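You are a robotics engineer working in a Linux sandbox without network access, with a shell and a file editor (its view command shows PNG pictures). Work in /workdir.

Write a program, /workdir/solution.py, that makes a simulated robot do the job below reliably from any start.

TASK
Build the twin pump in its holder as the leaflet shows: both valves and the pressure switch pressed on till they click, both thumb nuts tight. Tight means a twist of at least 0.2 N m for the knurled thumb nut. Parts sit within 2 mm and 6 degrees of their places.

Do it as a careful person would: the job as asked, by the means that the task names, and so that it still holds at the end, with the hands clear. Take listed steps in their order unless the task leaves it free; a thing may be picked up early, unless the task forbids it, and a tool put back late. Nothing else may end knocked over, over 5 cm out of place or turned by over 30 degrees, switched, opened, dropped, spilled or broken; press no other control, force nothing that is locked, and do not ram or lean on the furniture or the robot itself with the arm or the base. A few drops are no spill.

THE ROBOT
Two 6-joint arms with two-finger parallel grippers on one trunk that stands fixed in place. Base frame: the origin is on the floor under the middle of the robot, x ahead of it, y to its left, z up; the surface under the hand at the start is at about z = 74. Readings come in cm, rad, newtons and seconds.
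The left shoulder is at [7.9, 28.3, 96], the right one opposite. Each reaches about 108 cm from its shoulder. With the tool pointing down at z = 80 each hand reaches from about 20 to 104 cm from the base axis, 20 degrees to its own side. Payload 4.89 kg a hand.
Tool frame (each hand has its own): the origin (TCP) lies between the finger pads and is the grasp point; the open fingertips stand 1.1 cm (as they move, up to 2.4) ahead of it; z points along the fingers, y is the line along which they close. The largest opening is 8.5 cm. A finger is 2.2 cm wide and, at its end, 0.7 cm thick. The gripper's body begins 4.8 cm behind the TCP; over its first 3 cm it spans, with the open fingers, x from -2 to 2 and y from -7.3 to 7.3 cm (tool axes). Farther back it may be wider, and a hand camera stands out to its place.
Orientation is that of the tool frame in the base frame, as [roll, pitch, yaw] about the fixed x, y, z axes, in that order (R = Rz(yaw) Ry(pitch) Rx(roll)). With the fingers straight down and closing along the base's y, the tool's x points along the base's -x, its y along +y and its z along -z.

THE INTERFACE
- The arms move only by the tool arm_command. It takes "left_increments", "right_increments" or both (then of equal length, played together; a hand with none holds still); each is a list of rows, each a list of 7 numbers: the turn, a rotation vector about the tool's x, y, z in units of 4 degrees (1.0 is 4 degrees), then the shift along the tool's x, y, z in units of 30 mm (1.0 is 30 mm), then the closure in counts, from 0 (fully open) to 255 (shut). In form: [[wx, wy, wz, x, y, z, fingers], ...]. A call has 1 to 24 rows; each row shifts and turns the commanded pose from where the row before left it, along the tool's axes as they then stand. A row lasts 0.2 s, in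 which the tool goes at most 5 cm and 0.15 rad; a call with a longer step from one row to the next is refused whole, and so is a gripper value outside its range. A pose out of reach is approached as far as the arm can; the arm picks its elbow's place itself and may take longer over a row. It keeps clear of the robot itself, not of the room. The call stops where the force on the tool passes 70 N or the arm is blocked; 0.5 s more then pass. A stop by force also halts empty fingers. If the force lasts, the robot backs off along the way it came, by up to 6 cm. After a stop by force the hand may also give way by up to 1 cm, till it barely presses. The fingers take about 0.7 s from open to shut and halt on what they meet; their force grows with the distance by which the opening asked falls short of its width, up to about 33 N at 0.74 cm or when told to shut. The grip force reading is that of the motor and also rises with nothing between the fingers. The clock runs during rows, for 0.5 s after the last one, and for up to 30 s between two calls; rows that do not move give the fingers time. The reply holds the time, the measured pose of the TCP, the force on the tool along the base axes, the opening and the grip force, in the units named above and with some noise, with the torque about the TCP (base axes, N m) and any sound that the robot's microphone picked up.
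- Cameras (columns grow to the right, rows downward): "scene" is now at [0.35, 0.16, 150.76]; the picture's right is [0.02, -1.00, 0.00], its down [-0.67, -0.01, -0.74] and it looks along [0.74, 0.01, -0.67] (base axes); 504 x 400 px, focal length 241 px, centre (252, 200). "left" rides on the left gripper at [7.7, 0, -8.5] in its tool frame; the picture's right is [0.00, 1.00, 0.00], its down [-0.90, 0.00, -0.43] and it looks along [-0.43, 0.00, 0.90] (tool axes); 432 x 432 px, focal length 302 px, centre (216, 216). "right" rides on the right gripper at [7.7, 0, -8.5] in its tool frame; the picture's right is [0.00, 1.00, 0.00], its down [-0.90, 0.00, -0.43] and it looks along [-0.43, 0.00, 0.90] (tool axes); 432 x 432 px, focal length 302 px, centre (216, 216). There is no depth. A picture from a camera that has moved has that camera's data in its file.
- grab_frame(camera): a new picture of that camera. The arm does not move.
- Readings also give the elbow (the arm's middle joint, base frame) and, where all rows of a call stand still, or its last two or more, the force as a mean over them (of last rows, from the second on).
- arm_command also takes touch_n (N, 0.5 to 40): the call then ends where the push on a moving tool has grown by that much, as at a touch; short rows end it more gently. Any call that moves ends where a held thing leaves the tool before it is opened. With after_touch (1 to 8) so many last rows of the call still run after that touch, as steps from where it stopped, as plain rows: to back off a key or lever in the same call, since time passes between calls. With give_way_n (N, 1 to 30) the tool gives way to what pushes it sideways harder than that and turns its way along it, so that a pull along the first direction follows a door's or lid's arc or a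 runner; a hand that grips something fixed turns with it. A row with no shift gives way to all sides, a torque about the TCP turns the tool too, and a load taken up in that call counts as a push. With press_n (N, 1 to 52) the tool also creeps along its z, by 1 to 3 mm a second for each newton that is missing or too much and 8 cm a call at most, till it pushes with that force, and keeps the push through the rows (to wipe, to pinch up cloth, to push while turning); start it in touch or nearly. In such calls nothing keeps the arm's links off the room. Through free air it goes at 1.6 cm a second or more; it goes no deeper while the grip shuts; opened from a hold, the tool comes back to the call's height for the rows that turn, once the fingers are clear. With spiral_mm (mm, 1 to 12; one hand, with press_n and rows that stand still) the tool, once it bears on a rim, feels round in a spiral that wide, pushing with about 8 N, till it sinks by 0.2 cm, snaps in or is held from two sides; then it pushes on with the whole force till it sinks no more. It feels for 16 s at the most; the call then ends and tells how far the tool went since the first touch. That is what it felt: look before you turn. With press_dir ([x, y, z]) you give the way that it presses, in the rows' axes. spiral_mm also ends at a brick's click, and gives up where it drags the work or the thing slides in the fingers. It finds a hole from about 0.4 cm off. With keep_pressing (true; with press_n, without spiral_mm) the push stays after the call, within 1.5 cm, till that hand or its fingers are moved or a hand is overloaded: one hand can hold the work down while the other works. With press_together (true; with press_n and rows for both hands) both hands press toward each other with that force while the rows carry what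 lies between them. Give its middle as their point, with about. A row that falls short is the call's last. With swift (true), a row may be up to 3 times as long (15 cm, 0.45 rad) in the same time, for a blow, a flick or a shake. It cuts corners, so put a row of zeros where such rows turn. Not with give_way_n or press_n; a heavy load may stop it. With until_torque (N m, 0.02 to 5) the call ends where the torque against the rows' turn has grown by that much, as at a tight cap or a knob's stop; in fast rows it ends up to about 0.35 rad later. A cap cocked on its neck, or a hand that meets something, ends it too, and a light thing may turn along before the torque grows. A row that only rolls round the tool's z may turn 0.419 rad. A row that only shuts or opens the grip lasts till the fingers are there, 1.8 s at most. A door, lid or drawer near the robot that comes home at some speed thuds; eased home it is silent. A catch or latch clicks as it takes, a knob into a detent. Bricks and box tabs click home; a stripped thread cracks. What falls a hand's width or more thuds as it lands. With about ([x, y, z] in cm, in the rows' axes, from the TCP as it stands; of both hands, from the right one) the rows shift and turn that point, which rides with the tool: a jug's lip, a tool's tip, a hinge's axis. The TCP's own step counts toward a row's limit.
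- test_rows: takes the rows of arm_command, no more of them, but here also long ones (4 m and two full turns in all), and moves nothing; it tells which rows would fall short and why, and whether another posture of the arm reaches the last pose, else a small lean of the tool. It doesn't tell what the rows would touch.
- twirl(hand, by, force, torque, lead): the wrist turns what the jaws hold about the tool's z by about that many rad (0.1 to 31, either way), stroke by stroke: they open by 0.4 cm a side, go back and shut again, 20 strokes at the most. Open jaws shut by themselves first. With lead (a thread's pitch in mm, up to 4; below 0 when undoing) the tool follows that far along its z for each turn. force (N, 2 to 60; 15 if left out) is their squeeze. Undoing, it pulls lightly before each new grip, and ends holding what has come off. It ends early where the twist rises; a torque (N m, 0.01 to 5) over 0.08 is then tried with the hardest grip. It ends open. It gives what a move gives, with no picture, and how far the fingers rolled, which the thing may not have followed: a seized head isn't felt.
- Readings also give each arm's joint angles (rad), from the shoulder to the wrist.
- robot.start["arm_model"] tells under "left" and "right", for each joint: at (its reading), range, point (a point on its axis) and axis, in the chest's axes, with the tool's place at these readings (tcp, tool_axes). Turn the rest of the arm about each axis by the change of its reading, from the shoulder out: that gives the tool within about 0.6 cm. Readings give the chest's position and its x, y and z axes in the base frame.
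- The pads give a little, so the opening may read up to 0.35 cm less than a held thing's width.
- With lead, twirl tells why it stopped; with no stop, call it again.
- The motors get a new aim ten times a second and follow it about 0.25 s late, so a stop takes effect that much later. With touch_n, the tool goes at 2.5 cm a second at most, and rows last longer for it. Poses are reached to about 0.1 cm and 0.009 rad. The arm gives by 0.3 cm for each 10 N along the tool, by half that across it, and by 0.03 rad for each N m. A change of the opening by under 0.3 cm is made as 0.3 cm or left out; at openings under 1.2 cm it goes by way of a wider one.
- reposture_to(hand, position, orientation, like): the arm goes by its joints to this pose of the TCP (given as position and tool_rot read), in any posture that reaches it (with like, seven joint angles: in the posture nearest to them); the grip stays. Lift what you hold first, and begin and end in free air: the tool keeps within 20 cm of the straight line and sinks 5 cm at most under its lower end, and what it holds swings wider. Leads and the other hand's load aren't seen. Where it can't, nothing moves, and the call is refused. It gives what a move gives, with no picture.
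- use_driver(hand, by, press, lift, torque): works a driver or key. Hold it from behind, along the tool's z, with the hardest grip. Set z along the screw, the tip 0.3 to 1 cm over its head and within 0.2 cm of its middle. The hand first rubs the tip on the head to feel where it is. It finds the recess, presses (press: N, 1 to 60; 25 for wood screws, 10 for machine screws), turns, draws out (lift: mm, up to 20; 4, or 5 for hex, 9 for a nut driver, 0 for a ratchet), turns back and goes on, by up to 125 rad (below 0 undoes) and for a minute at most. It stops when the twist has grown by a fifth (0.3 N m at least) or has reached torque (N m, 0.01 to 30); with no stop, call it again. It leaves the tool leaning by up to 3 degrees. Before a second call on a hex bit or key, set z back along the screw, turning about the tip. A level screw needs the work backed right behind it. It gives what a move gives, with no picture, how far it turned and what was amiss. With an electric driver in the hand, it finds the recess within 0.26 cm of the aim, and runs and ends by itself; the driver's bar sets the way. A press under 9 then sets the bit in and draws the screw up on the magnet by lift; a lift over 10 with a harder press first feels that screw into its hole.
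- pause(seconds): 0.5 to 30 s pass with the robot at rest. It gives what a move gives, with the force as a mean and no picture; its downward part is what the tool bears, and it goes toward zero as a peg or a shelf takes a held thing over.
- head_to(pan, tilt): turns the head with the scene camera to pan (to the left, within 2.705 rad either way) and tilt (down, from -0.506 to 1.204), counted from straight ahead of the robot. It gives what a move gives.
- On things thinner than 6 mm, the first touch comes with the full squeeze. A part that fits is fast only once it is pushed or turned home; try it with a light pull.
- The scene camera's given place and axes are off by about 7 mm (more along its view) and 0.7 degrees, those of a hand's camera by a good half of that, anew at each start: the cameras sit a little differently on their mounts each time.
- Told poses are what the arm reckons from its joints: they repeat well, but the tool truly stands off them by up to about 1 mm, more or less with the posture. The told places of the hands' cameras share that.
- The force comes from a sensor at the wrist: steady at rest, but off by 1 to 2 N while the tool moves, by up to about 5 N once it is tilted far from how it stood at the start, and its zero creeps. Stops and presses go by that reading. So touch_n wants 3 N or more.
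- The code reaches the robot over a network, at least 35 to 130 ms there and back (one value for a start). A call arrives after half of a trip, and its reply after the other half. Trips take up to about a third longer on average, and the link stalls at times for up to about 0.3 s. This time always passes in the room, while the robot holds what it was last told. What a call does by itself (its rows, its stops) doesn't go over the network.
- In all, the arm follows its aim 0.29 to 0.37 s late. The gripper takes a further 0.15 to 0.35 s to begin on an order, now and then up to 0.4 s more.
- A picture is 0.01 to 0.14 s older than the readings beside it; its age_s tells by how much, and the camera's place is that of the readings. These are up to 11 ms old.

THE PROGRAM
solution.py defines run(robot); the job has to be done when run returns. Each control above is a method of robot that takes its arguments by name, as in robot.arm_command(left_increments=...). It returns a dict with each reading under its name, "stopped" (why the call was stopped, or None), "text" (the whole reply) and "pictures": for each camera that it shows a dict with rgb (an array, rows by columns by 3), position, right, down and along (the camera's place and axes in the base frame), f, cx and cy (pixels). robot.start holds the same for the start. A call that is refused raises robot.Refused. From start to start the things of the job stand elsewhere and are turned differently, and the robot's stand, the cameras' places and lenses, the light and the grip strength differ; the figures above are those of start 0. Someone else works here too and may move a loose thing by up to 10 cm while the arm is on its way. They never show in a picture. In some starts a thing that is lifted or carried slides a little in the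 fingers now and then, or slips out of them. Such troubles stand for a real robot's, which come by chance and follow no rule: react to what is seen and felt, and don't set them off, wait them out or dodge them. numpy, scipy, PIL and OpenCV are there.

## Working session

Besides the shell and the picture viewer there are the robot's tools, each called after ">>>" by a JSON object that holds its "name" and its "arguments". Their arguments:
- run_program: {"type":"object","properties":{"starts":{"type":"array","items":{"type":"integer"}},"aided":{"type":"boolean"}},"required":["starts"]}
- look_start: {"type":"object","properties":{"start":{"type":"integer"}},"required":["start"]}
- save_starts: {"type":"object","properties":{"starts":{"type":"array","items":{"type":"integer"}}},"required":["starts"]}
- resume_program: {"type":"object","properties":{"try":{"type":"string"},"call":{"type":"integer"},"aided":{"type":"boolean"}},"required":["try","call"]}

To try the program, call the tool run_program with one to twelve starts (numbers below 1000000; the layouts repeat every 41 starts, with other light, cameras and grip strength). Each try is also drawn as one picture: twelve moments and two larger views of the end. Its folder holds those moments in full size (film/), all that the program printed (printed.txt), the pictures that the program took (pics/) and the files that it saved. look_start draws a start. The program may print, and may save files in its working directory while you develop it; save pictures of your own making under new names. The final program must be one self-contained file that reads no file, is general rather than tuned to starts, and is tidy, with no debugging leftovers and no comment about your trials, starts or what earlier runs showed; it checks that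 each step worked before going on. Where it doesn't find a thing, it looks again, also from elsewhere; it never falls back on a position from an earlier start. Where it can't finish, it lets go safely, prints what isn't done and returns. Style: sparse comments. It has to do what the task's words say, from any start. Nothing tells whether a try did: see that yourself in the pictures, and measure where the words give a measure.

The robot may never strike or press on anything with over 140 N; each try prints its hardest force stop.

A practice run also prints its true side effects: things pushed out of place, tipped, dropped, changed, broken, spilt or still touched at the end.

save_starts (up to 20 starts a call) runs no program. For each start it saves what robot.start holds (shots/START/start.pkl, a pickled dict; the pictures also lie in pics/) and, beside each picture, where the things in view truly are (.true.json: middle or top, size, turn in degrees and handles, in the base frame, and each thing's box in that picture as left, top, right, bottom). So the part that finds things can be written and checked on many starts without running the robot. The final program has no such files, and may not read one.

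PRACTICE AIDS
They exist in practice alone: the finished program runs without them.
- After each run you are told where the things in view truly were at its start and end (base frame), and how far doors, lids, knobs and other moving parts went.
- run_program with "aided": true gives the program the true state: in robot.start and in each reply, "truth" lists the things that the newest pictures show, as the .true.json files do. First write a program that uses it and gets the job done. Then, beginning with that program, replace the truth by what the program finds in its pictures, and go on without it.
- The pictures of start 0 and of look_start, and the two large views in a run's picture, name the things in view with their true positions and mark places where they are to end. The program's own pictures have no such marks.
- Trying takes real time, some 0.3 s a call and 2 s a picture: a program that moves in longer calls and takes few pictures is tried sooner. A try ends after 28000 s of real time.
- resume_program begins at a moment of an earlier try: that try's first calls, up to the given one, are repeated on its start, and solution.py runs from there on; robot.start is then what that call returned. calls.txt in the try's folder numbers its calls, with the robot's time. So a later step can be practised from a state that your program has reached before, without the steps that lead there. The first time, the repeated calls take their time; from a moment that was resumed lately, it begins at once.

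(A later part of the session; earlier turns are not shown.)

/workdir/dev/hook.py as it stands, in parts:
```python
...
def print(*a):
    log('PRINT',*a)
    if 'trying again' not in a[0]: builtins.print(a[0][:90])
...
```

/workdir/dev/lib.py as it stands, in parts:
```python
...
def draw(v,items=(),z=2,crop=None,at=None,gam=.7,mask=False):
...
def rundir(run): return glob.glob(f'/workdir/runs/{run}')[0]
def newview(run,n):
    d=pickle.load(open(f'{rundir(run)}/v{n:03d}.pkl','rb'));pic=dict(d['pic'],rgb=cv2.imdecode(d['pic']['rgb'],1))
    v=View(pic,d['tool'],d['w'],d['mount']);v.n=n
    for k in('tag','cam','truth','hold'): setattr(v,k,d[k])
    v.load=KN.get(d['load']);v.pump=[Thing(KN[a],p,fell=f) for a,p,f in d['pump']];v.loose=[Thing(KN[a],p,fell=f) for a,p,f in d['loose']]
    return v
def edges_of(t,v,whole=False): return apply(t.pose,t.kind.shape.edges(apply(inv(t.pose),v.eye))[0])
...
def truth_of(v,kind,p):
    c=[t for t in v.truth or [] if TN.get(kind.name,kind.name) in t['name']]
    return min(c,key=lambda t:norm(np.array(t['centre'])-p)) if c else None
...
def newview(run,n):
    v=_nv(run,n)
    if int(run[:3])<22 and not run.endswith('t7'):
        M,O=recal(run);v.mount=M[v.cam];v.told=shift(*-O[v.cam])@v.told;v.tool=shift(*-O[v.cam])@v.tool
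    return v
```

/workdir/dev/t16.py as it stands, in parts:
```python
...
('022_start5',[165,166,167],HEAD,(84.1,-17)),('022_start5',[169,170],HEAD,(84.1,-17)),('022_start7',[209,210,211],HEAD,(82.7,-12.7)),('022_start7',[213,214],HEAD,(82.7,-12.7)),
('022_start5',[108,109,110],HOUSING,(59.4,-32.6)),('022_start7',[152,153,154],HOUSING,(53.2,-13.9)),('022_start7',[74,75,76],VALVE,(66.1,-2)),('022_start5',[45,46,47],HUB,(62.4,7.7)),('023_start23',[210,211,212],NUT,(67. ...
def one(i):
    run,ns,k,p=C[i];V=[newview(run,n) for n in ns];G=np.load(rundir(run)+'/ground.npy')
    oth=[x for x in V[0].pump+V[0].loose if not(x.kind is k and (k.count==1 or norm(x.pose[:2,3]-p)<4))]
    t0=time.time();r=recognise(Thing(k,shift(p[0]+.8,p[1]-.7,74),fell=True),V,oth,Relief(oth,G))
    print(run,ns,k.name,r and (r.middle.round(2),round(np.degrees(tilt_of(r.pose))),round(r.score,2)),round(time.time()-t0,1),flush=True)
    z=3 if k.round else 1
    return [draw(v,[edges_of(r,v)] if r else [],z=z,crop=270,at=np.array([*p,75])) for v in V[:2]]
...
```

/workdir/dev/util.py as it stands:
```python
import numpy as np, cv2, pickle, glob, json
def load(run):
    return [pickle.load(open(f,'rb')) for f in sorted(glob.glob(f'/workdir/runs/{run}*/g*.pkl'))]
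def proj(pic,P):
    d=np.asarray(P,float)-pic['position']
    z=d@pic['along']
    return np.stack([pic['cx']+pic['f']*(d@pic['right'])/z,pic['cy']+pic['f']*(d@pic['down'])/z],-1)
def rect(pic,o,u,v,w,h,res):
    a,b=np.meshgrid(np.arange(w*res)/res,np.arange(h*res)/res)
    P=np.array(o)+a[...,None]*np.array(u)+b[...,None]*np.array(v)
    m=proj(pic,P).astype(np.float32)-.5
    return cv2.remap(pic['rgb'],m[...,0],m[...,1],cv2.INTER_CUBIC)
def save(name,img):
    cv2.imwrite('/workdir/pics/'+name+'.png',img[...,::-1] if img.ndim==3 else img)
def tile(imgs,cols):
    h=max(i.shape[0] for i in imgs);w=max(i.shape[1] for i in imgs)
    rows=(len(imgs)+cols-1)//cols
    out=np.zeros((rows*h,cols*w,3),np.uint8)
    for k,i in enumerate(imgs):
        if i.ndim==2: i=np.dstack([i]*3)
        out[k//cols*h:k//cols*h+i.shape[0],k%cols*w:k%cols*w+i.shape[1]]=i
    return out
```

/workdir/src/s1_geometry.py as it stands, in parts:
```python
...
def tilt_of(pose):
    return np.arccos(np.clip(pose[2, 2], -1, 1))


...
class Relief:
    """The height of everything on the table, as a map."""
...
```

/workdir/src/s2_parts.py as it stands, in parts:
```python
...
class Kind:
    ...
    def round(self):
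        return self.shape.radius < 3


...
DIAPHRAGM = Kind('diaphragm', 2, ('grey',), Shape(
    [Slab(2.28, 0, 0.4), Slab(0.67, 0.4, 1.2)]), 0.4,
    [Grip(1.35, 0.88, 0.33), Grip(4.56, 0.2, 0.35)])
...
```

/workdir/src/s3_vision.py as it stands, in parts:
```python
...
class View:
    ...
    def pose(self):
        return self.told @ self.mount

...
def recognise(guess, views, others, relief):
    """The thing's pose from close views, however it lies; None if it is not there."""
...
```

>>> {"name": "run_program", "arguments": {"starts": [43,10,11,13,14,16,17,20,21,22,24,64], "aided": true}}

```text
start 43: the program ran to its end; ended at 1586 s after 675 calls; force stops 0; side effects: none; picture: runs/028_start43/film.png
truly, at the start (base frame, cm): twin motor unit middle [88.3, 31.6, 80.9], turned 89.0 degrees; brass drive hub middle [75.5, -4.3, 74.8], turned -121.0 degrees; hub bearing middle [61.0, 22.0, 74.4], turned -164.0 degrees; wobble plate middle [82.5, -0.2, 74.8], turned -12.0 degrees; twin pump diaphragm middle [74.4, 15.6, 74.6], turned 85.0 degrees; valve plate middle [80.1, 25.8, 74.7], turned -28.0 degrees; brass drive hub middle [58.8, 6.6, 74.8], turned -95.0 degrees; hub bearing middle [63.6, 27.2, 74.4], turned -33.0 degrees; wobble plate middle [72.8, 36.3, 74.8], turned 119.0 degrees; twin pump diaphragm middle [82.0, -16.6, 74.6], turned -22.0 degrees; valve plate middle [80.9, 6.6, 74.7], turned 17.0 degrees; drive housing middle [70.7, -25.2, 75.8], turned -70.0 degrees; head gasket middle [87.6, -31.8, 75.9], turned -83.0 degrees; twin pump head middle [54.6, -29.2, 75.6], turned -61.0 degrees; knurled thumb nut middle [55.2, 16.9, 74.7], turned -155.0 degrees; knurled thumb nut middle [63.0, -3.6, 74.7], turned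 106.0 degrees
truly, at the end (base frame, cm): twin motor unit middle [69.5, -5.0, 81.7], turned 91.0 degrees; drive housing middle [69.5, -5.0, 82.9], turned -89.0 degrees; head gasket middle [69.5, -5.0, 84.9], turned -89.0 degrees; twin pump head middle [69.5, -5.0, 86.6], turned -89.0 degrees; knurled thumb nut middle [69.6, -11.8, 88.0], turned 156.0 degrees; knurled thumb nut middle [69.4, 1.8, 88.0], turned 122.0 degrees; pressure switch middle [69.5, -5.0, 88.6], turned 118.0 degrees
The pump is built.

start 10: the program ran to its end; ended at 1588 s after 657 calls; force stops 0; side effects: none; picture: runs/028_start10/film.png
truly, at the start (base frame, cm): twin motor unit middle [83.5, 28.0, 80.9], turned 127.0 degrees; hub bearing middle [84.3, 3.0, 74.4], turned 112.0 degrees; wobble plate middle [76.0, -0.5, 74.8], turned -162.0 degrees; twin pump diaphragm middle [57.8, 5.6, 74.6], turned -82.0 degrees; valve plate middle [64.7, 12.4, 74.7], turned 92.0 degrees; brass drive hub middle [62.1, -1.6, 74.8], turned 31.0 degrees; hub bearing middle [72.7, 19.1, 74.4], turned -170.0 degrees; wobble plate middle [80.8, 14.2, 74.8], turned 54.0 degrees; twin pump diaphragm middle [47.5, 13.9, 74.6], turned 141.0 degrees; valve plate middle [62.2, -10.4, 74.7], turned -87.0 degrees; drive housing middle [55.6, -22.0, 75.8], turned -23.0 degrees; head gasket middle [88.1, -36.4, 75.9], turned -82.0 degrees; twin pump head middle [72.7, -46.0, 75.6], turned 99.0 degrees; knurled thumb nut middle [69.4, -24.8, 74.7], turned -122.0 degrees; umbrella valve middle [72.3, -32.0, 74.8], turned 74.0 degrees; knurled thumb nut middle [96.2, -40.5, 74.7], turned 155.0 degrees
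truly, at the end (base frame, cm): twin motor unit middle [69.5, -10.0, 81.7], turned 90.0 degrees; twin pump diaphragm middle [69.5, -7.1, 84.4], turned -74.0 degrees; twin pump diaphragm middle [69.4, -12.8, 84.4], turned 110.0 degrees; valve plate middle [69.5, -7.2, 84.9], turned -3.0 degrees; drive housing middle [69.5, -10.0, 82.9], turned 90.0 degrees; head gasket middle [69.5, -10.0, 84.9], turned -90.0 degrees; twin pump head middle [69.5, -10.0, 86.6], turned 90.0 degrees; umbrella valve middle [69.5, -12.8, 86.0], turned 108.0 degrees; umbrella valve middle [69.5, -7.2, 86.0], turned 115.0 degrees; pressure switch middle [69.5, -10.0, 88.6], turned -18.0 degrees
The pump is built.

start 11: the program ran to its end; ended at 1655 s after 701 calls; force stops 0; side effects: none; picture: runs/028_start11/film.png
truly, at the start (base frame, cm): twin motor unit middle [94.0, 40.8, 80.9], turned 134.0 degrees; brass drive hub middle [67.5, 34.1, 74.8], turned -137.0 degrees; hub bearing middle [56.0, 29.1, 74.4], turned -153.0 degrees; wobble plate middle [50.6, 39.8, 74.8], turned 125.0 degrees; twin pump diaphragm middle [48.7, 6.8, 74.6], turned -133.0 degrees; valve plate middle [57.3, -12.2, 74.7], turned -3.0 degrees; brass drive hub middle [69.7, 39.0, 74.8], turned -139.0 degrees; hub bearing middle [85.0, 28.3, 74.4], turned 11.0 degrees; wobble plate middle [91.7, 9.9, 74.8], turned 96.0 degrees; twin pump diaphragm middle [91.9, 24.2, 74.6], turned -75.0 degrees; valve plate middle [83.6, 13.1, 74.7], turned -131.0 degrees; drive housing middle [62.5, -28.8, 75.8], turned 76.0 degrees; head gasket middle [90.2, -12.6, 75.9], turned -85.0 degrees; twin pump head middle [73.7, -20.2, 75.6], turned -94.0 degrees; umbrella valve middle [77.2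, -8.8, 74.8], turned 166.0 degrees; knurled thumb nut middle [74.5, 0.1, 74.7], turned -31.0 degrees
truly, at the end (base frame, cm): twin motor unit middle [69.5, 5.0, 81.7], turned 91.0 degrees; twin pump diaphragm middle [69.4, 7.9, 84.4], turned -121.0 degrees; valve plate middle [69.6, 2.2, 84.9], turned 22.0 degrees; twin pump diaphragm middle [69.5, 2.3, 84.4], turned -116.0 degrees; valve plate middle [69.5, 7.9, 84.9], turned -165.0 degrees; drive housing middle [69.5, 5.1, 82.9], turned 91.0 degrees; head gasket middle [69.5, 5.0, 84.9], turned -89.0 degrees; twin pump head middle [69.5, 5.0, 86.6], turned -89.0 degrees; umbrella valve middle [69.5, 7.9, 86.0], turned -158.0 degrees; knurled thumb nut middle [69.4, 11.8, 88.0], turned -95.0 degrees; umbrella valve middle [69.6, 2.2, 86.0], turned 86.0 degrees; knurled thumb nut middle [69.6, -1.8, 88.0], turned 122.0 degrees; pressure switch middle [69.5, 5.0, 88.6], turned 130.0 degrees
The pump is built.

start 13: the program ran to its end; ended at 1705 s after 711 calls; force stops 0; side effects: none; picture: runs/028_start13/film.png
truly, at the start (base frame, cm): twin motor unit middle [97.9, 27.5, 80.9], turned -175.0 degrees; hub bearing middle [87.5, 1.2, 74.4], turned -143.0 degrees; wobble plate middle [79.5, 16.5, 74.8], turned -81.0 degrees; twin pump diaphragm middle [75.9, -4.0, 74.6], turned -95.0 degrees; valve plate middle [56.9, -6.0, 74.7], turned 78.0 degrees; brass drive hub middle [64.6, -17.9, 74.8], turned -139.0 degrees; hub bearing middle [65.1, 35.1, 74.4], turned 161.0 degrees; wobble plate middle [86.6, 16.5, 74.8], turned 137.0 degrees; twin pump diaphragm middle [63.0, 28.3, 74.6], turned -150.0 degrees; valve plate middle [57.8, 4.4, 74.7], turned -169.0 degrees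; drive housing middle [52.5, -21.9, 75.8], turned 158.0 degrees; head gasket middle [89.4, -31.0, 75.9], turned -90.0 degrees; twin pump head middle [64.0, -39.3, 75.6], turned 106.0 degrees; umbrella valve middle [76.2, -15.4, 74.8], turned 58.0 degrees; knurled thumb nut middle [71.3, 17.6, 74.7], turned -144.0 degrees; umbrella valve middle [89.3, -18.2, 74.8], turned 7.0 degrees
truly, at the end (base frame, cm): twin motor unit middle [69.5, -5.0, 81.7], turned 90.0 degrees; drive housing middle [69.5, -5.0, 82.9], turned -90.0 degrees; head gasket middle [69.5, -5.0, 84.9], turned -90.0 degrees; twin pump head middle [69.5, -5.0, 86.6], turned 90.0 degrees; knurled thumb nut middle [69.5, -11.8, 88.0], turned 162.0 degrees; knurled thumb nut middle [69.4, 1.8, 88.0], turned -127.0 degrees; pressure switch middle [69.5, -5.0, 88.6], turned 152.0 degrees
The pump is built.

start 14: the program ran to its end; ended at 1686 s after 667 calls; force stops 0; side effects: none; picture: runs/028_start14/film.png
truly, at the start (base frame, cm): twin motor unit middle [87.7, 29.2, 80.9], turned -94.0 degrees; brass drive hub middle [75.4, 30.9, 74.8], turned 111.0 degrees; hub bearing middle [69.7, 5.6, 74.4], turned -115.0 degrees; wobble plate middle [62.6, 6.7, 74.8], turned -158.0 degrees; twin pump diaphragm middle [63.0, 15.6, 74.6], turned 72.0 degrees; valve plate middle [93.5, 6.3, 74.7], turned 136.0 degrees; brass drive hub middle [80.4, -0.6, 74.8], turned -123.0 degrees; hub bearing middle [89.7, 13.5, 74.4], turned 46.0 degrees; wobble plate middle [83.3, 12.9, 74.8], turned 38.0 degrees; twin pump diaphragm middle [53.1, 33.4, 74.6], turned -58.0 degrees; valve plate middle [90.6, -5.0, 74.7], turned -79.0 degrees; drive housing middle [56.5, -19.6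, 75.8], turned 72.0 degrees; head gasket middle [91.2, -30.5, 75.9], turned -93.0 degrees; twin pump head middle [72.2, -31.9, 75.6], turned -98.0 degrees; umbrella valve middle [78.9, -8.5, 74.8], turned -74.0 degrees; knurled thumb nut middle [77.4, 6.7, 74.7], turned -112.0 degrees
truly, at the end (base frame, cm): twin motor unit middle [69.5, -5.1, 81.7], turned -91.0 degrees; drive housing middle [69.5, -5.0, 82.9], turned 89.0 degrees; twin pump head middle [69.4, -5.1, 86.6], turned -91.0 degrees; knurled thumb nut middle [69.7, 1.7, 88.0], turned -149.0 degrees; knurled thumb nut middle [69.3, -11.9, 88.0], turned -6.0 degrees; pressure switch middle [69.4, -5.1, 88.6], turned 108.0 degrees
The pump is built.

start 16: the program ran to its end; ended at 1533 s after 627 calls; force stops 0; side effects: none; picture: runs/028_start16/film.png
truly, at the start (base frame, cm): twin motor unit middle [86.4, 8.3, 80.9], turned -145.0 degrees; brass drive hub middle [72.9, 22.1, 74.8], turned -16.0 degrees; hub bearing middle [54.3, 6.5, 74.4], turned 120.0 degrees; wobble plate middle [69.3, 10.5, 74.8], turned -84.0 degrees; twin pump diaphragm middle [88.6, 23.9, 74.6], turned -153.0 degrees; valve plate middle [67.3, 18.2, 74.7], turned 77.0 degrees; brass drive hub middle [82.0, 18.8, 74.8], turned 93.0 degrees; hub bearing middle [69.9, 29.6, 74.4], turned 1.0 degrees; wobble plate middle [50.1, 33.0, 74.8], turned 17.0 degrees; twin pump diaphragm middle [59.8, 19.1, 74.6], turned -148.0 degrees; valve plate middle [58.7, -0.3, 74.7], turned -154.0 degrees; drive housing middle [64.0, -21.3, 75.8], turned -112.0 degrees; head gasket middle [90.7, -32.3, 75.9], turned -86.0 degrees; twin pump head middle [76.6, -30.3, 75.6], turned -92.0 degrees;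 umbrella valve middle [82.8, -6.9, 74.8], turned 61.0 degrees; knurled thumb nut middle [84.0, -12.6, 74.7], turned 5.0 degrees
truly, at the end (base frame, cm): twin motor unit middle [69.4, -5.0, 81.7], turned -90.0 degrees; drive housing middle [69.5, -5.0, 82.9], turned -90.0 degrees; head gasket middle [69.5, -5.0, 84.9], turned -90.0 degrees; twin pump head middle [69.4, -5.0, 86.6], turned -90.0 degrees; knurled thumb nut middle [69.4, -11.8, 88.0], turned 10.0 degrees; knurled thumb nut middle [69.5, 1.8, 88.0], turned -48.0 degrees; pressure switch middle [69.4, -5.0, 88.6], turned 19.0 degrees
The pump is built.

start 17: the program ran to its end; ended at 1739 s after 701 calls; force stops 0; side effects: none; picture: runs/028_start17/film.png
truly, at the start (base frame, cm): twin motor unit middle [71.5, 25.1, 80.9], turned 62.0 degrees; brass drive hub middle [88.8, 30.5, 74.8], turned 173.0 degrees; hub bearing middle [93.0, 34.5, 74.4], turned -15.0 degrees; wobble plate middle [48.2, 28.7, 74.8], turned -166.0 degrees; twin pump diaphragm middle [51.5, 7.5, 74.6], turned -161.0 degrees; valve plate middle [54.6, 18.7, 74.7], turned -31.0 degrees; brass drive hub middle [88.7, 9.3, 74.8], turned 98.0 degrees; hub bearing middle [90.7, 42.4, 74.4], turned 48.0 degrees; wobble plate middle [75.9, 2.7, 74.8], turned -125.0 degrees; twin pump diaphragm middle [74.5, 42.0, 74.6], turned 0.0 degrees; valve plate middle [62.8, -0.7, 74.7], turned 71.0 degrees; drive housing middle [50.6, -11.6, 75.8], turned 173.0 degrees; head gasket middle [88.5, -20.3, 75.9], turned -80.0 degrees; twin pump head middle [67.6, -22.4, 75.6], turned -70.0 degrees; umbrella valve middle [88.9, 0.9, 74.8], turned 141.0 degrees; knurled thumb nut middle [83.4, 30.6, 74.7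], turned -67.0 degrees
truly, at the end (base frame, cm): twin motor unit middle [69.5, 5.0, 81.7], turned 90.0 degrees; drive housing middle [69.5, 5.0, 82.9], turned -90.0 degrees; head gasket middle [69.6, 5.0, 84.9], turned -90.0 degrees; twin pump head middle [69.5, 5.0, 86.6], turned -90.0 degrees; knurled thumb nut middle [69.5, -1.8, 88.0], turned -140.0 degrees; knurled thumb nut middle [69.5, 11.8, 88.0], turned 59.0 degrees; pressure switch middle [69.5, 5.0, 88.6], turned -106.0 degrees
The pump is built.

start 20: the program ran to its end; ended at 1825 s after 707 calls; force stops 0; side effects: none; picture: runs/028_start20/film.png
truly, at the start (base frame, cm): twin motor unit middle [96.7, 32.3, 80.9], turned 142.0 degrees; brass drive hub middle [70.7, 6.3, 74.8], turned 8.0 degrees; hub bearing middle [74.2, 14.4, 74.4], turned -173.0 degrees; wobble plate middle [77.6, 24.6, 74.8], turned -5.0 degrees; twin pump diaphragm middle [83.5, 39.5, 74.6], turned -168.0 degrees; valve plate middle [85.1, 5.1, 74.7], turned -1.0 degrees; hub bearing middle [58.8, 26.8, 74.4], turned 39.0 degrees; wobble plate middle [63.3, -11.9, 74.8], turned -134.0 degrees; twin pump diaphragm middle [60.0, 19.2, 74.6], turned -1.0 degrees; valve plate middle [88.3, 16.1, 74.7], turned -85.0 degrees; drive housing middle [57.2, -21.5, 75.8], turned -158.0 degrees; head gasket middle [95.8, -24.5, 75.9], turned -84.0 degrees; twin pump head middle [78.8, -29.3, 75.6], turned -91.0 degrees; umbrella valve middle [87.8, -42.0, 74.8], turned 92.0 degrees; knurled thumb nut middle [65.6, -0.3, 74.7], turned 53.0 degrees; umbrella valve middle [87.7, -9.4, 74.8], turned -36.0 degrees
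truly, at the end (base frame, cm): twin motor unit middle [74.5, -5.0, 81.7], turned 90.0 degrees; drive housing middle [74.4, -5.0, 82.9], turned -90.0 degrees; head gasket middle [74.4, -5.0, 84.9], turned -90.0 degrees; twin pump head middle [74.5, -5.0, 86.6], turned -90.0 degrees; knurled thumb nut middle [74.5, 1.8, 88.0], turned 107.0 degrees; knurled thumb nut middle [74.5, -11.8, 88.0], turned 176.0 degrees; pressure switch middle [74.5, -5.0, 88.6], turned -20.0 degrees
The pump is built.

start 21: the program ran to its end; ended at 1659 s after 689 calls; force stops 0; side effects: none; picture: runs/028_start21/film.png
truly, at the start (base frame, cm): twin motor unit middle [91.0, 30.1, 80.9], turned -93.0 degrees; brass drive hub middle [72.8, -6.5, 74.8], turned 153.0 degrees; hub bearing middle [93.1, 17.1, 74.4], turned 29.0 degrees; wobble plate middle [69.4, 16.0, 74.8], turned 128.0 degrees; twin pump diaphragm middle [77.2, 43.9, 74.6], turned 52.0 degrees; valve plate middle [63.1, 7.4, 74.7], turned -12.0 degrees; hub bearing middle [72.3, 30.1, 74.4], turned -8.0 degrees; wobble plate middle [87.7, 8.7, 74.8], turned 20.0 degrees; twin pump diaphragm middle [60.3, 46.0, 74.6], turned -168.0 degrees; valve plate middle [76.4, 5.7, 74.7], turned -18.0 degrees; drive housing middle [56.2, -11.4, 75.8], turned 149.0 degrees; head gasket middle [94.6, -20.1, 75.9], turned -86.0 degrees; twin pump head middle [73.0, -22.2, 75.6], turned -92.0 degrees; umbrella valve middle [82.5, 7.5, 74.8], turned -75.0 degrees; knurled thumb nut middle [67.4, 36.2, 74.7], turned -34.0 degrees; umbrella valve middle [69.2, -36.0, 74.8], turned -64.0 degrees
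truly, at the end (base frame, cm): twin motor unit middle [69.5, 5.0, 81.7], turned -89.0 degrees; drive housing middle [69.5, 5.0, 82.9], turned 91.0 degrees; head gasket middle [69.5, 5.0, 84.9], turned -89.0 degrees; twin pump head middle [69.5, 5.0, 86.6], turned -89.0 degrees; knurled thumb nut middle [69.6, -1.8, 88.0], turned -109.0 degrees; knurled thumb nut middle [69.4, 11.8, 88.0], turned 15.0 degrees; pressure switch middle [69.5, 5.0, 88.6], turned -98.0 degrees
The pump is built.

start 22: the program ran to its end; ended at 1711 s after 697 calls; force stops 0; side effects: none; picture: runs/028_start22/film.png
truly, at the start (base frame, cm): twin motor unit middle [91.4, 20.3, 80.9], turned -103.0 degrees; brass drive hub middle [59.9, -5.3, 74.8], turned 78.0 degrees; hub bearing middle [56.0, 4.9, 74.4], turned 23.0 degrees; wobble plate middle [64.9, 14.1, 74.8], turned -7.0 degrees; twin pump diaphragm middle [66.5, 23.1, 74.6], turned 5.0 degrees; valve plate middle [87.3, 0.0, 74.7], turned -113.0 degrees; brass drive hub middle [81.8, 37.0, 74.8], turned -13.0 degrees; hub bearing middle [75.3, 35.5, 74.4], turned -71.0 degrees; wobble plate middle [51.7, 23.6, 74.8], turned 117.0 degrees; twin pump diaphragm middle [77.5, 13.6, 74.6], turned 128.0 degrees; valve plate middle [61.8, -19.8, 74.7], turned -40.0 degrees; drive housing middle [46.0, -20.1, 75.8], turned -106.0 degrees; head gasket middle [90.3, -34.2, 75.9], turned -87.0 degrees; twin pump head middle [71.1, -38.0, 75.6], turned 4.0 degrees; umbrella valve middle [80.5, -7.0, 74.8], turned 167.0 degrees; knurled thumb nut middle [74.1, -17.6, 74.7], turned -80.0 degrees
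truly, at the end (base frame, cm): twin motor unit middle [69.5, -5.0, 81.7], turned -91.0 degrees; drive housing middle [69.5, -5.0, 82.9], turned -91.0 degrees; head gasket middle [69.5, -5.0, 84.9], turned -91.0 degrees; twin pump head middle [69.5, -5.0, 86.6], turned 90.0 degrees; knurled thumb nut middle [69.5, -11.8, 88.0], turned -90.0 degrees; knurled thumb nut middle [69.6, 1.8, 88.0], turned 80.0 degrees; pressure switch middle [69.5, -5.0, 88.6], turned 165.0 degrees
The pump is built.

start 24: the program ran to its end; ended at 1697 s after 696 calls; force stops 0; side effects: none; picture: runs/028_start24/film.png
truly, at the start (base frame, cm): twin motor unit middle [94.0, 20.7, 80.9], turned -90.0 degrees; brass drive hub middle [77.4, 37.8, 74.8], turned -109.0 degrees; hub bearing middle [54.9, 18.5, 74.4], turned 65.0 degrees; wobble plate middle [89.9, -3.4, 74.8], turned -90.0 degrees; twin pump diaphragm middle [61.9, 6.9, 74.6], turned 99.0 degrees; valve plate middle [77.4, -16.0, 74.7], turned -26.0 degrees; brass drive hub middle [88.2, 15.4, 74.8], turned -8.0 degrees; hub bearing middle [64.2, 21.1, 74.4], turned 94.0 degrees; wobble plate middle [79.6, 6.6, 74.8], turned 173.0 degrees; twin pump diaphragm middle [70.0, 27.8, 74.6], turned -27.0 degrees; valve plate middle [75.2, 14.3, 74.7], turned -53.0 degrees; drive housing middle [68.1, -33.5, 75.8], turned 116.0 degrees; head gasket middle [94.5, -33.2, 75.9], turned -93.0 degrees; twin pump head middle [80.4, -29.0, 75.6], turned -93.0 degrees; umbrella valve middle [64.7, -10.5, 74.8], turned 178.0 degrees; knurled thumb nut middle [86.8, -12.5, 74.7], turned 175.0 degrees
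truly, at the end (base frame, cm): twin motor unit middle [74.5, -5.0, 81.7], turned -90.0 degrees; drive housing middle [74.4, -5.0, 82.9], turned 90.0 degrees; head gasket middle [74.5, -5.0, 84.9], turned -90.0 degrees; twin pump head middle [74.5, -5.0, 86.6], turned -90.0 degrees; knurled thumb nut middle [74.5, -11.8, 88.0], turned 177.0 degrees; knurled thumb nut middle [74.5, 1.8, 88.0], turned -125.0 degrees; pressure switch middle [74.5, -5.0, 88.6], turned -26.0 degrees
The pump is built.

start 64: the program ran to its end; ended at 1748 s after 726 calls; force stops 0; side effects: none; picture: runs/028_start64/film.png
truly, at the start (base frame, cm): twin motor unit middle [94.8, 34.8, 80.9], turned -106.0 degrees; brass drive hub middle [84.9, 39.4, 74.8], turned -128.0 degrees; hub bearing middle [66.0, 41.9, 74.4], turned -2.0 degrees; wobble plate middle [55.3, 18.0, 74.8], turned 26.0 degrees; twin pump diaphragm middle [80.7, 29.4, 74.6], turned 81.0 degrees; valve plate middle [53.9, -8.0, 74.7], turned 92.0 degrees; brass drive hub middle [90.9, 2.6, 74.8], turned 121.0 degrees; hub bearing middle [68.6, -8.5, 74.4], turned 148.0 degrees; wobble plate middle [72.1, 28.2, 74.8], turned -137.0 degrees; twin pump diaphragm middle [76.9, 37.5, 74.6], turned -58.0 degrees; valve plate middle [81.9, -6.4, 74.7], turned -53.0 degrees; drive housing middle [70.4, -23.2, 75.8], turned 87.0 degrees; head gasket middle [106.6, -17.3, 75.9], turned -85.0 degrees; twin pump head middle [81.6, -26.2, 75.6], turned -79.0 degrees; umbrella valve middle [73.4, 8.9, 74.8], turned -38.0 degrees; knurled thumb nut middle [74.8, 20.4, 74.7], turned -48.0 degrees
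truly, at the end (base frame, cm): twin motor unit middle [74.5, 0.0, 81.7], turned -90.0 degrees; drive housing middle [74.5, 0.0, 82.9], turned 90.0 degrees; head gasket middle [74.5, 0.0, 84.9], turned -90.0 degrees; twin pump head middle [74.5, -0.1, 86.6], turned -90.0 degrees; knurled thumb nut middle [74.5, -6.8, 88.0], turned -102.0 degrees; knurled thumb nut middle [74.5, 6.8, 88.0], turned 174.0 degrees; pressure switch middle [74.5, -0.1, 88.6], turned -46.0 degrees
The pump is built.
```

```bash
cd /workdir; dev/ev 028
```

```text
## 028_start10 3 snaps 2 tight
272#131 drive hub: it is not where it was
1277#575 NOT SEATED [ 0.14 -0.25 0.05] y-4.8 t0.0
## 028_start11 3 snaps 2 tight
## 028_start13 3 snaps 2 tight
482#239 bearing: it slipped out of the fingers
625#311 wobble plate: it is not where it was
860#427 SPIRAL 8 [69.33 -7.8 87.03] [-0.11 0.18 -0.12] [ 0.4 -1.5 -0.5]
## 028_start14 3 snaps 2 tight
## 028_start16 3 snaps 2 tight
## 028_start17 3 snaps 2 tight
371#182 bearing: it slipped out of the fingers
749#366 diaphragm: it slipped out of the fingers
867#428 valve plate: it slipped out of the fingers
1700#683 SPIRAL 8 [69.19 5.04 90.58] [-0.33 -0.08 -0.52] [3.2 2.1 0.2]
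## 028_start20 3 snaps 2 tight
738#343 SPIRAL 8 [74.59 -2.24 86.59] [-0.07 -0.04 -0.54] [-0.2 -0.9 0.7]
748#349 NOT SEATED [-0.05 0.01 0.51] y6.2 t8.5
760#355 diaphragm: the fingers missed it
766#359 NOT SEATED [-0.03 0.04 0.44] y6.9 t10.7
784#366 diaphragm: the fingers missed it
1781#687 SPIRAL 8 [74.55 -4.97 90.88] [-0.03 0.03 -0.23] [0.7 1.1 0.1]
## 028_start21 3 snaps 2 tight
509#254 bearing: it is not where it was
## 028_start22 3 snaps 2 tight
579#293 drive housing: it slipped out of the fingers
736#364 SPIRAL 8 [69.63 -8.24 87.47] [ 0.12 -0.4 0.34] [ 0.1 -0.4 -0.4]
746#371 NOT SEATED [-0.1 -0.09 0.54] y2.2 t0.0
785#385 SPIRAL 8 [69.63 -8.07 87.14] [ 0.05 -0.07 -0.06] [-0.8 3.4 0.8]
786#387 lower STUCK [ 0.11 -0.05 0.49] F [ 0. 0.5 -0.1]
805#397 diaphragm: it does not go in
## 028_start24 3 snaps 2 tight
## 028_start43 3 snaps 2 tight
## 028_start64 3 snaps 2 tight
760#382 SPIRAL 8 [74.53 2.6 87.05] [ 0.08 -0.33 -0.16] [-0.3 -0.5 -0.4]
```

```bash
cd /workdir; for s in 20 22; do dev/lg 028_start$s 135 | sed -n '/== drive housing/,/== valve plate/p' | grep -v "grasp\|held\|==" | tail -n +4| sed 's/diaphragm//; s/^[0-9]*#[0-9]* //'; echo; done; for s in 13 64; do dev/lg 028_start$s 135 | grep -B6 -A3 "SPIRAL" | grep -v "grasp\|held"| sed 's/diaphragm//; s/^[0-9]*#[0-9]* //'; echo; done
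```

```text
lower ok [0. -0. -0.01] F [1.1 0.6 -0.2]
seen [116, 117] drive housing [74.66 -5.01 81.11] y89.9 t0.0 s0.61 TRUE [74.6, -5.0] 81.1 y-90 t0
SEATED [-0.02 -0.02 -0.05] y0.2 t0.0
seat 118 [74.62 -2.21 83.73] y89.9 t0.0 moved [-0.04 0.01 -0.07]
seen [120, 121]  [60. 19.13 74.] y-18.3 t0.0 s0.66 TRUE [60.0, 19.2] 74.0 y-1 t0
hover 124 world [68.13 -2.18 86.51] y-60.0 t0.2 TRUE [68.1, -2.1] 86.5 y-43 t0
SPIRAL 8 [74.59 -2.24 86.59] [-0.07 -0.04 -0.54] [-0.2 -0.9 0.7]
lower ok [-0.06 -0.05 -0.2] F [-0.2 -0.9 0.7]
seen [125, 126]  [74.57 -2.3 84.25] y96.1 t8.5 s0.65 TRUE [74.5, -2.2] 83.8 y-41 t0
NOT SEATED [-0.05 0.01 0.51] y6.2 t8.5
PRINT : the fingers missed it; trying again
seen [128, 129]  [74.52 -2.28 84.24] y96.8 t10.7 s0.62 TRUE [74.5, -2.2] 83.8 y-41 t0
NOT SEATED [-0.03 0.04 0.44] y6.9 t10.7
PRINT : the fingers missed it; trying again
seen [131, 132]  [74.7 -2.24 83.83] y109.9 t0.0 s0.71 TRUE [74.6, -2.2] 83.8 y-41 t0
SEATED [0.04 -0.12 0.08] y19.9 t0.0
seat 133 [74.57 -7.9 83.78] y89.9 t0.0 moved [0. -0.02 -0.02]
seen [135, 136]  [83.52 39.44 74.] y14.1 t0.0 s0.68 TRUE [83.5, 39.5] 74.0 y-168 t0
hover 139 world [68.05 -7.92 86.37] y-45.3 t0.2 TRUE [68.0, -7.9] 86.4 y133 t0
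lower ok [-0.04 -0.01 -0.] F [-0.3 -1.1 1.4]
seen [140, 141]  [74.54 -7.84 83.77] y99.7 t0.0 s0.63 TRUE [74.5, -7.9] 83.8 y129 t0
SEATED [0.03 0.03 -0.03] y9.7 t0.0

seen [110, 111, 112] drive housing fell [50.12 -16.04 74.] y82.7 t0.0 s0.65 TRUE [50.1, -16.0] 74.0 y-98 t0
hover 115 world [62.96 -4.94 90.45] y89.6 t0.1 TRUE [63.0, -4.9] 90.4 y-90 t0
lower ok [0.04 0.02 -0.06] F [-0.1 -0.2 0.2]
seen [116, 117] drive housing [69.54 -4.96 81.13] y90.1 t0.0 s0.61 TRUE [69.6, -4.9] 81.1 y-90 t0
SEATED [0.02 -0.02 -0.03] y0.3 t0.0
seat 118 [69.57 -2.17 83.77] y90.1 t0.0 moved [0.04 -0.01 -0.03]
seen [120, 121]  [77.44 13.57 74.] y104.9 t0.0 s0.58 TRUE [77.5, 13.6] 74.0 y128 t0
hover 124 world [76.05 -2.16 86.46] y120.2 t0.1 TRUE [76.1, -2.1] 86.4 y143 t0
lower ok [0.01 -0. 0.] F [-0.2 0.2 0.5]
seen [125, 126]  [69.54 -2.12 83.79] y101.6 t0.0 s0.75 TRUE [69.6, -2.1] 83.8 y143 t0
SEATED [0.04 -0.01 0.11] y11.4 t0.0
seat 127 [69.55 -7.67 83.73] y90.1 t0.0 moved [-0. 0.08 -0.07]
seen [129, 130]  [66.54 22.98 74.] y-12.5 t0.0 s0.73 TRUE [66.5, 23.1] 74.0 y5 t0
hover 133 world [63.01 -7.83 86.42] y-44.9 t0.2 TRUE [63.0, -7.7] 86.4 y-27 t0
SPIRAL 8 [69.63 -8.24 87.47] [0.12 -0.4 0.34] [0.1 -0.4 -0.4]
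lower ok [0.07 -0.32 0.34] F [-0.3 0. -0.4]
seen [134, 135]  [69.59 -8.06 84.39] y92.3 t0.0 s0.62 TRUE [69.6, -7.9] 83.4 y-26 t17
NOT SEATED [-0.1 -0.09 0.54] y2.2 t0.0
hover 138 world [76.03 -8.05 86.44] y90.4 t0.1 TRUE [76.1, -7.8] 85.5 y-28 t16
SPIRAL 8 [69.63 -8.07 87.14] [0.05 -0.07 -0.06] [-0.8 3.4 0.8]
hover 139 SLID [0.05 0. 2.84] up[0. 0.] y-0.0 world [69.61 -8.02 84.29] y89.8 t0.2 TRUE [69.6, -7.8] 83.2 y-30 t17
lower STUCK [0.11 -0.05 0.49] F [0. 0.5 -0.1]
set down [54.02 -8.08 80.63] y-100.3 l[-0.1 -0.3]
seat 140 [69.57 -8.01 83.81] y90.1 t0.0 moved [0.06 -0.04 0.01]
PRINT : it does not go in; trying again
seen [142, 143, 144]  fell [54.09 -7.75 74.] y15.3 t0.0 s0.60 TRUE [54.1, -7.7] 74.0 y-42 t0
hover 147 world [62.99 -8.19 86.44] y-0.2 t0.2 TRUE [63.0, -8.1] 86.4 y-57 t0
lower ok [0.01 0.06 0.02] F [0.3 -0.5 0.7]
seen [148, 149]  [69.54 -7.94 83.75] y74.2 t0.0 s0.73 TRUE [69.6, -7.9] 83.8 y-56 t0
SEATED [0.06 0.01 -0.] y-15.9 t0.0

seat 147 [69.4 -7.87 83.87] y90.5 t0.0 moved [-0.01 0.08 0.07]
seen [149, 150]  [63.06 28.23 74.] y14.0 t0.0 s0.68 TRUE [63.0, 28.3] 74.0 y-150 t0
hover 153 world [63.05 -7.9 86.4] y-29.4 t0.0 TRUE [63.0, -7.8] 86.4 y167 t0
SPIRAL 8 [69.33 -7.8 87.03] [-0.11 0.18 -0.12] [0.4 -1.5 -0.5]
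lower ok [-0.05 0.07 -0.15] F [0.5 -0.4 0.8]
seen [154, 155]  [69.38 -7.73 83.79] y77.0 t0.0 s0.77 TRUE [69.4, -7.7] 83.8 y169 t0
SEATED [0.08 0.03 0.03] y-13.6 t0.0

seat 139 [74.46 2.89 83.83] y90.3 t0.0 moved [0.01 -0.06 0.03]
seen [141, 142]  [80.78 29.35 74.] y9.2 t0.0 s0.69 TRUE [80.7, 29.4] 74.0 y81 t0
hover 145 world [81.1 3.02 86.45] y-29.5 t0.1 TRUE [81.1, 3.1] 86.5 y42 t0
SPIRAL 8 [74.53 2.6 87.05] [0.08 -0.33 -0.16] [-0.3 -0.5 -0.4]
lower ok [0.11 -0.36 -0.21] F [-0.8 -0.5 0.7]
seen [146, 147]  [74.46 2.56 83.75] y106.3 t0.0 s0.67 TRUE [74.5, 2.6] 83.8 y41 t0
SEATED [-0.04 -0.06 0.08] y16.0 t0.0
```

```bash
cd /workdir/dev; cat > t17.py <<'EOF'
# seated-diaphragm cases
from lib import *
ims=[]
for run,ns in [('028_start20',[125,126]),('028_start20',[128,129]),('028_start22',[134,135]),('023_start23',[137,138]),('021_start9',[118,119])]:
    k=DIAPHRAGM;V=[newview(run,n) for n in ns];G=np.load(rundir(run)+'/ground.npy')
    g=max([x for x in V[0].loose if x.kind is k],key=lambda t:t.pose[2,3]);oth=[x for x in V[0].pump+V[0].loose if x is not g]
    r=recognise(g,V,oth,Relief(oth,G));t=truth_of(V[0],k,g.middle);print(run,g.pose[:3,3],r.pose[:3,3],round(np.degrees(tilt_of(r.pose))),round(r.score,2),t['centre'],t['tilt'])
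    ims+=[draw(v,[edges_of(r,v)],z=3,crop=340,at=g.middle) for v in V]
save('t',tile(ims[::2]+ims[1::2],5))
EOF
python3 t17.py
```

```text
028_start20 [74.622 -2.209 83.8  ] [74.566 -2.301 84.253] 9 0.65 [74.5, -2.2, 84.4] 0
028_start20 [74.566 -2.301 84.253] [74.515 -2.277 84.24 ] 11 0.62 [74.5, -2.2, 84.4] 0
028_start22 [69.546 -7.668 83.8  ] [69.593 -8.064 84.393] 0 0.62 [69.6, -7.9, 84.8] 17
023_start23 [74.651 -2.745 83.8  ] [74.497 -2.954 84.068] 0 0.63 [74.5, -3.0, 84.4] 0
021_start9 [ 69.559 -12.325  83.8  ] [ 69.532 -12.209  84.537] 0 0.58 [69.4, -12.1, 84.4] 0
```

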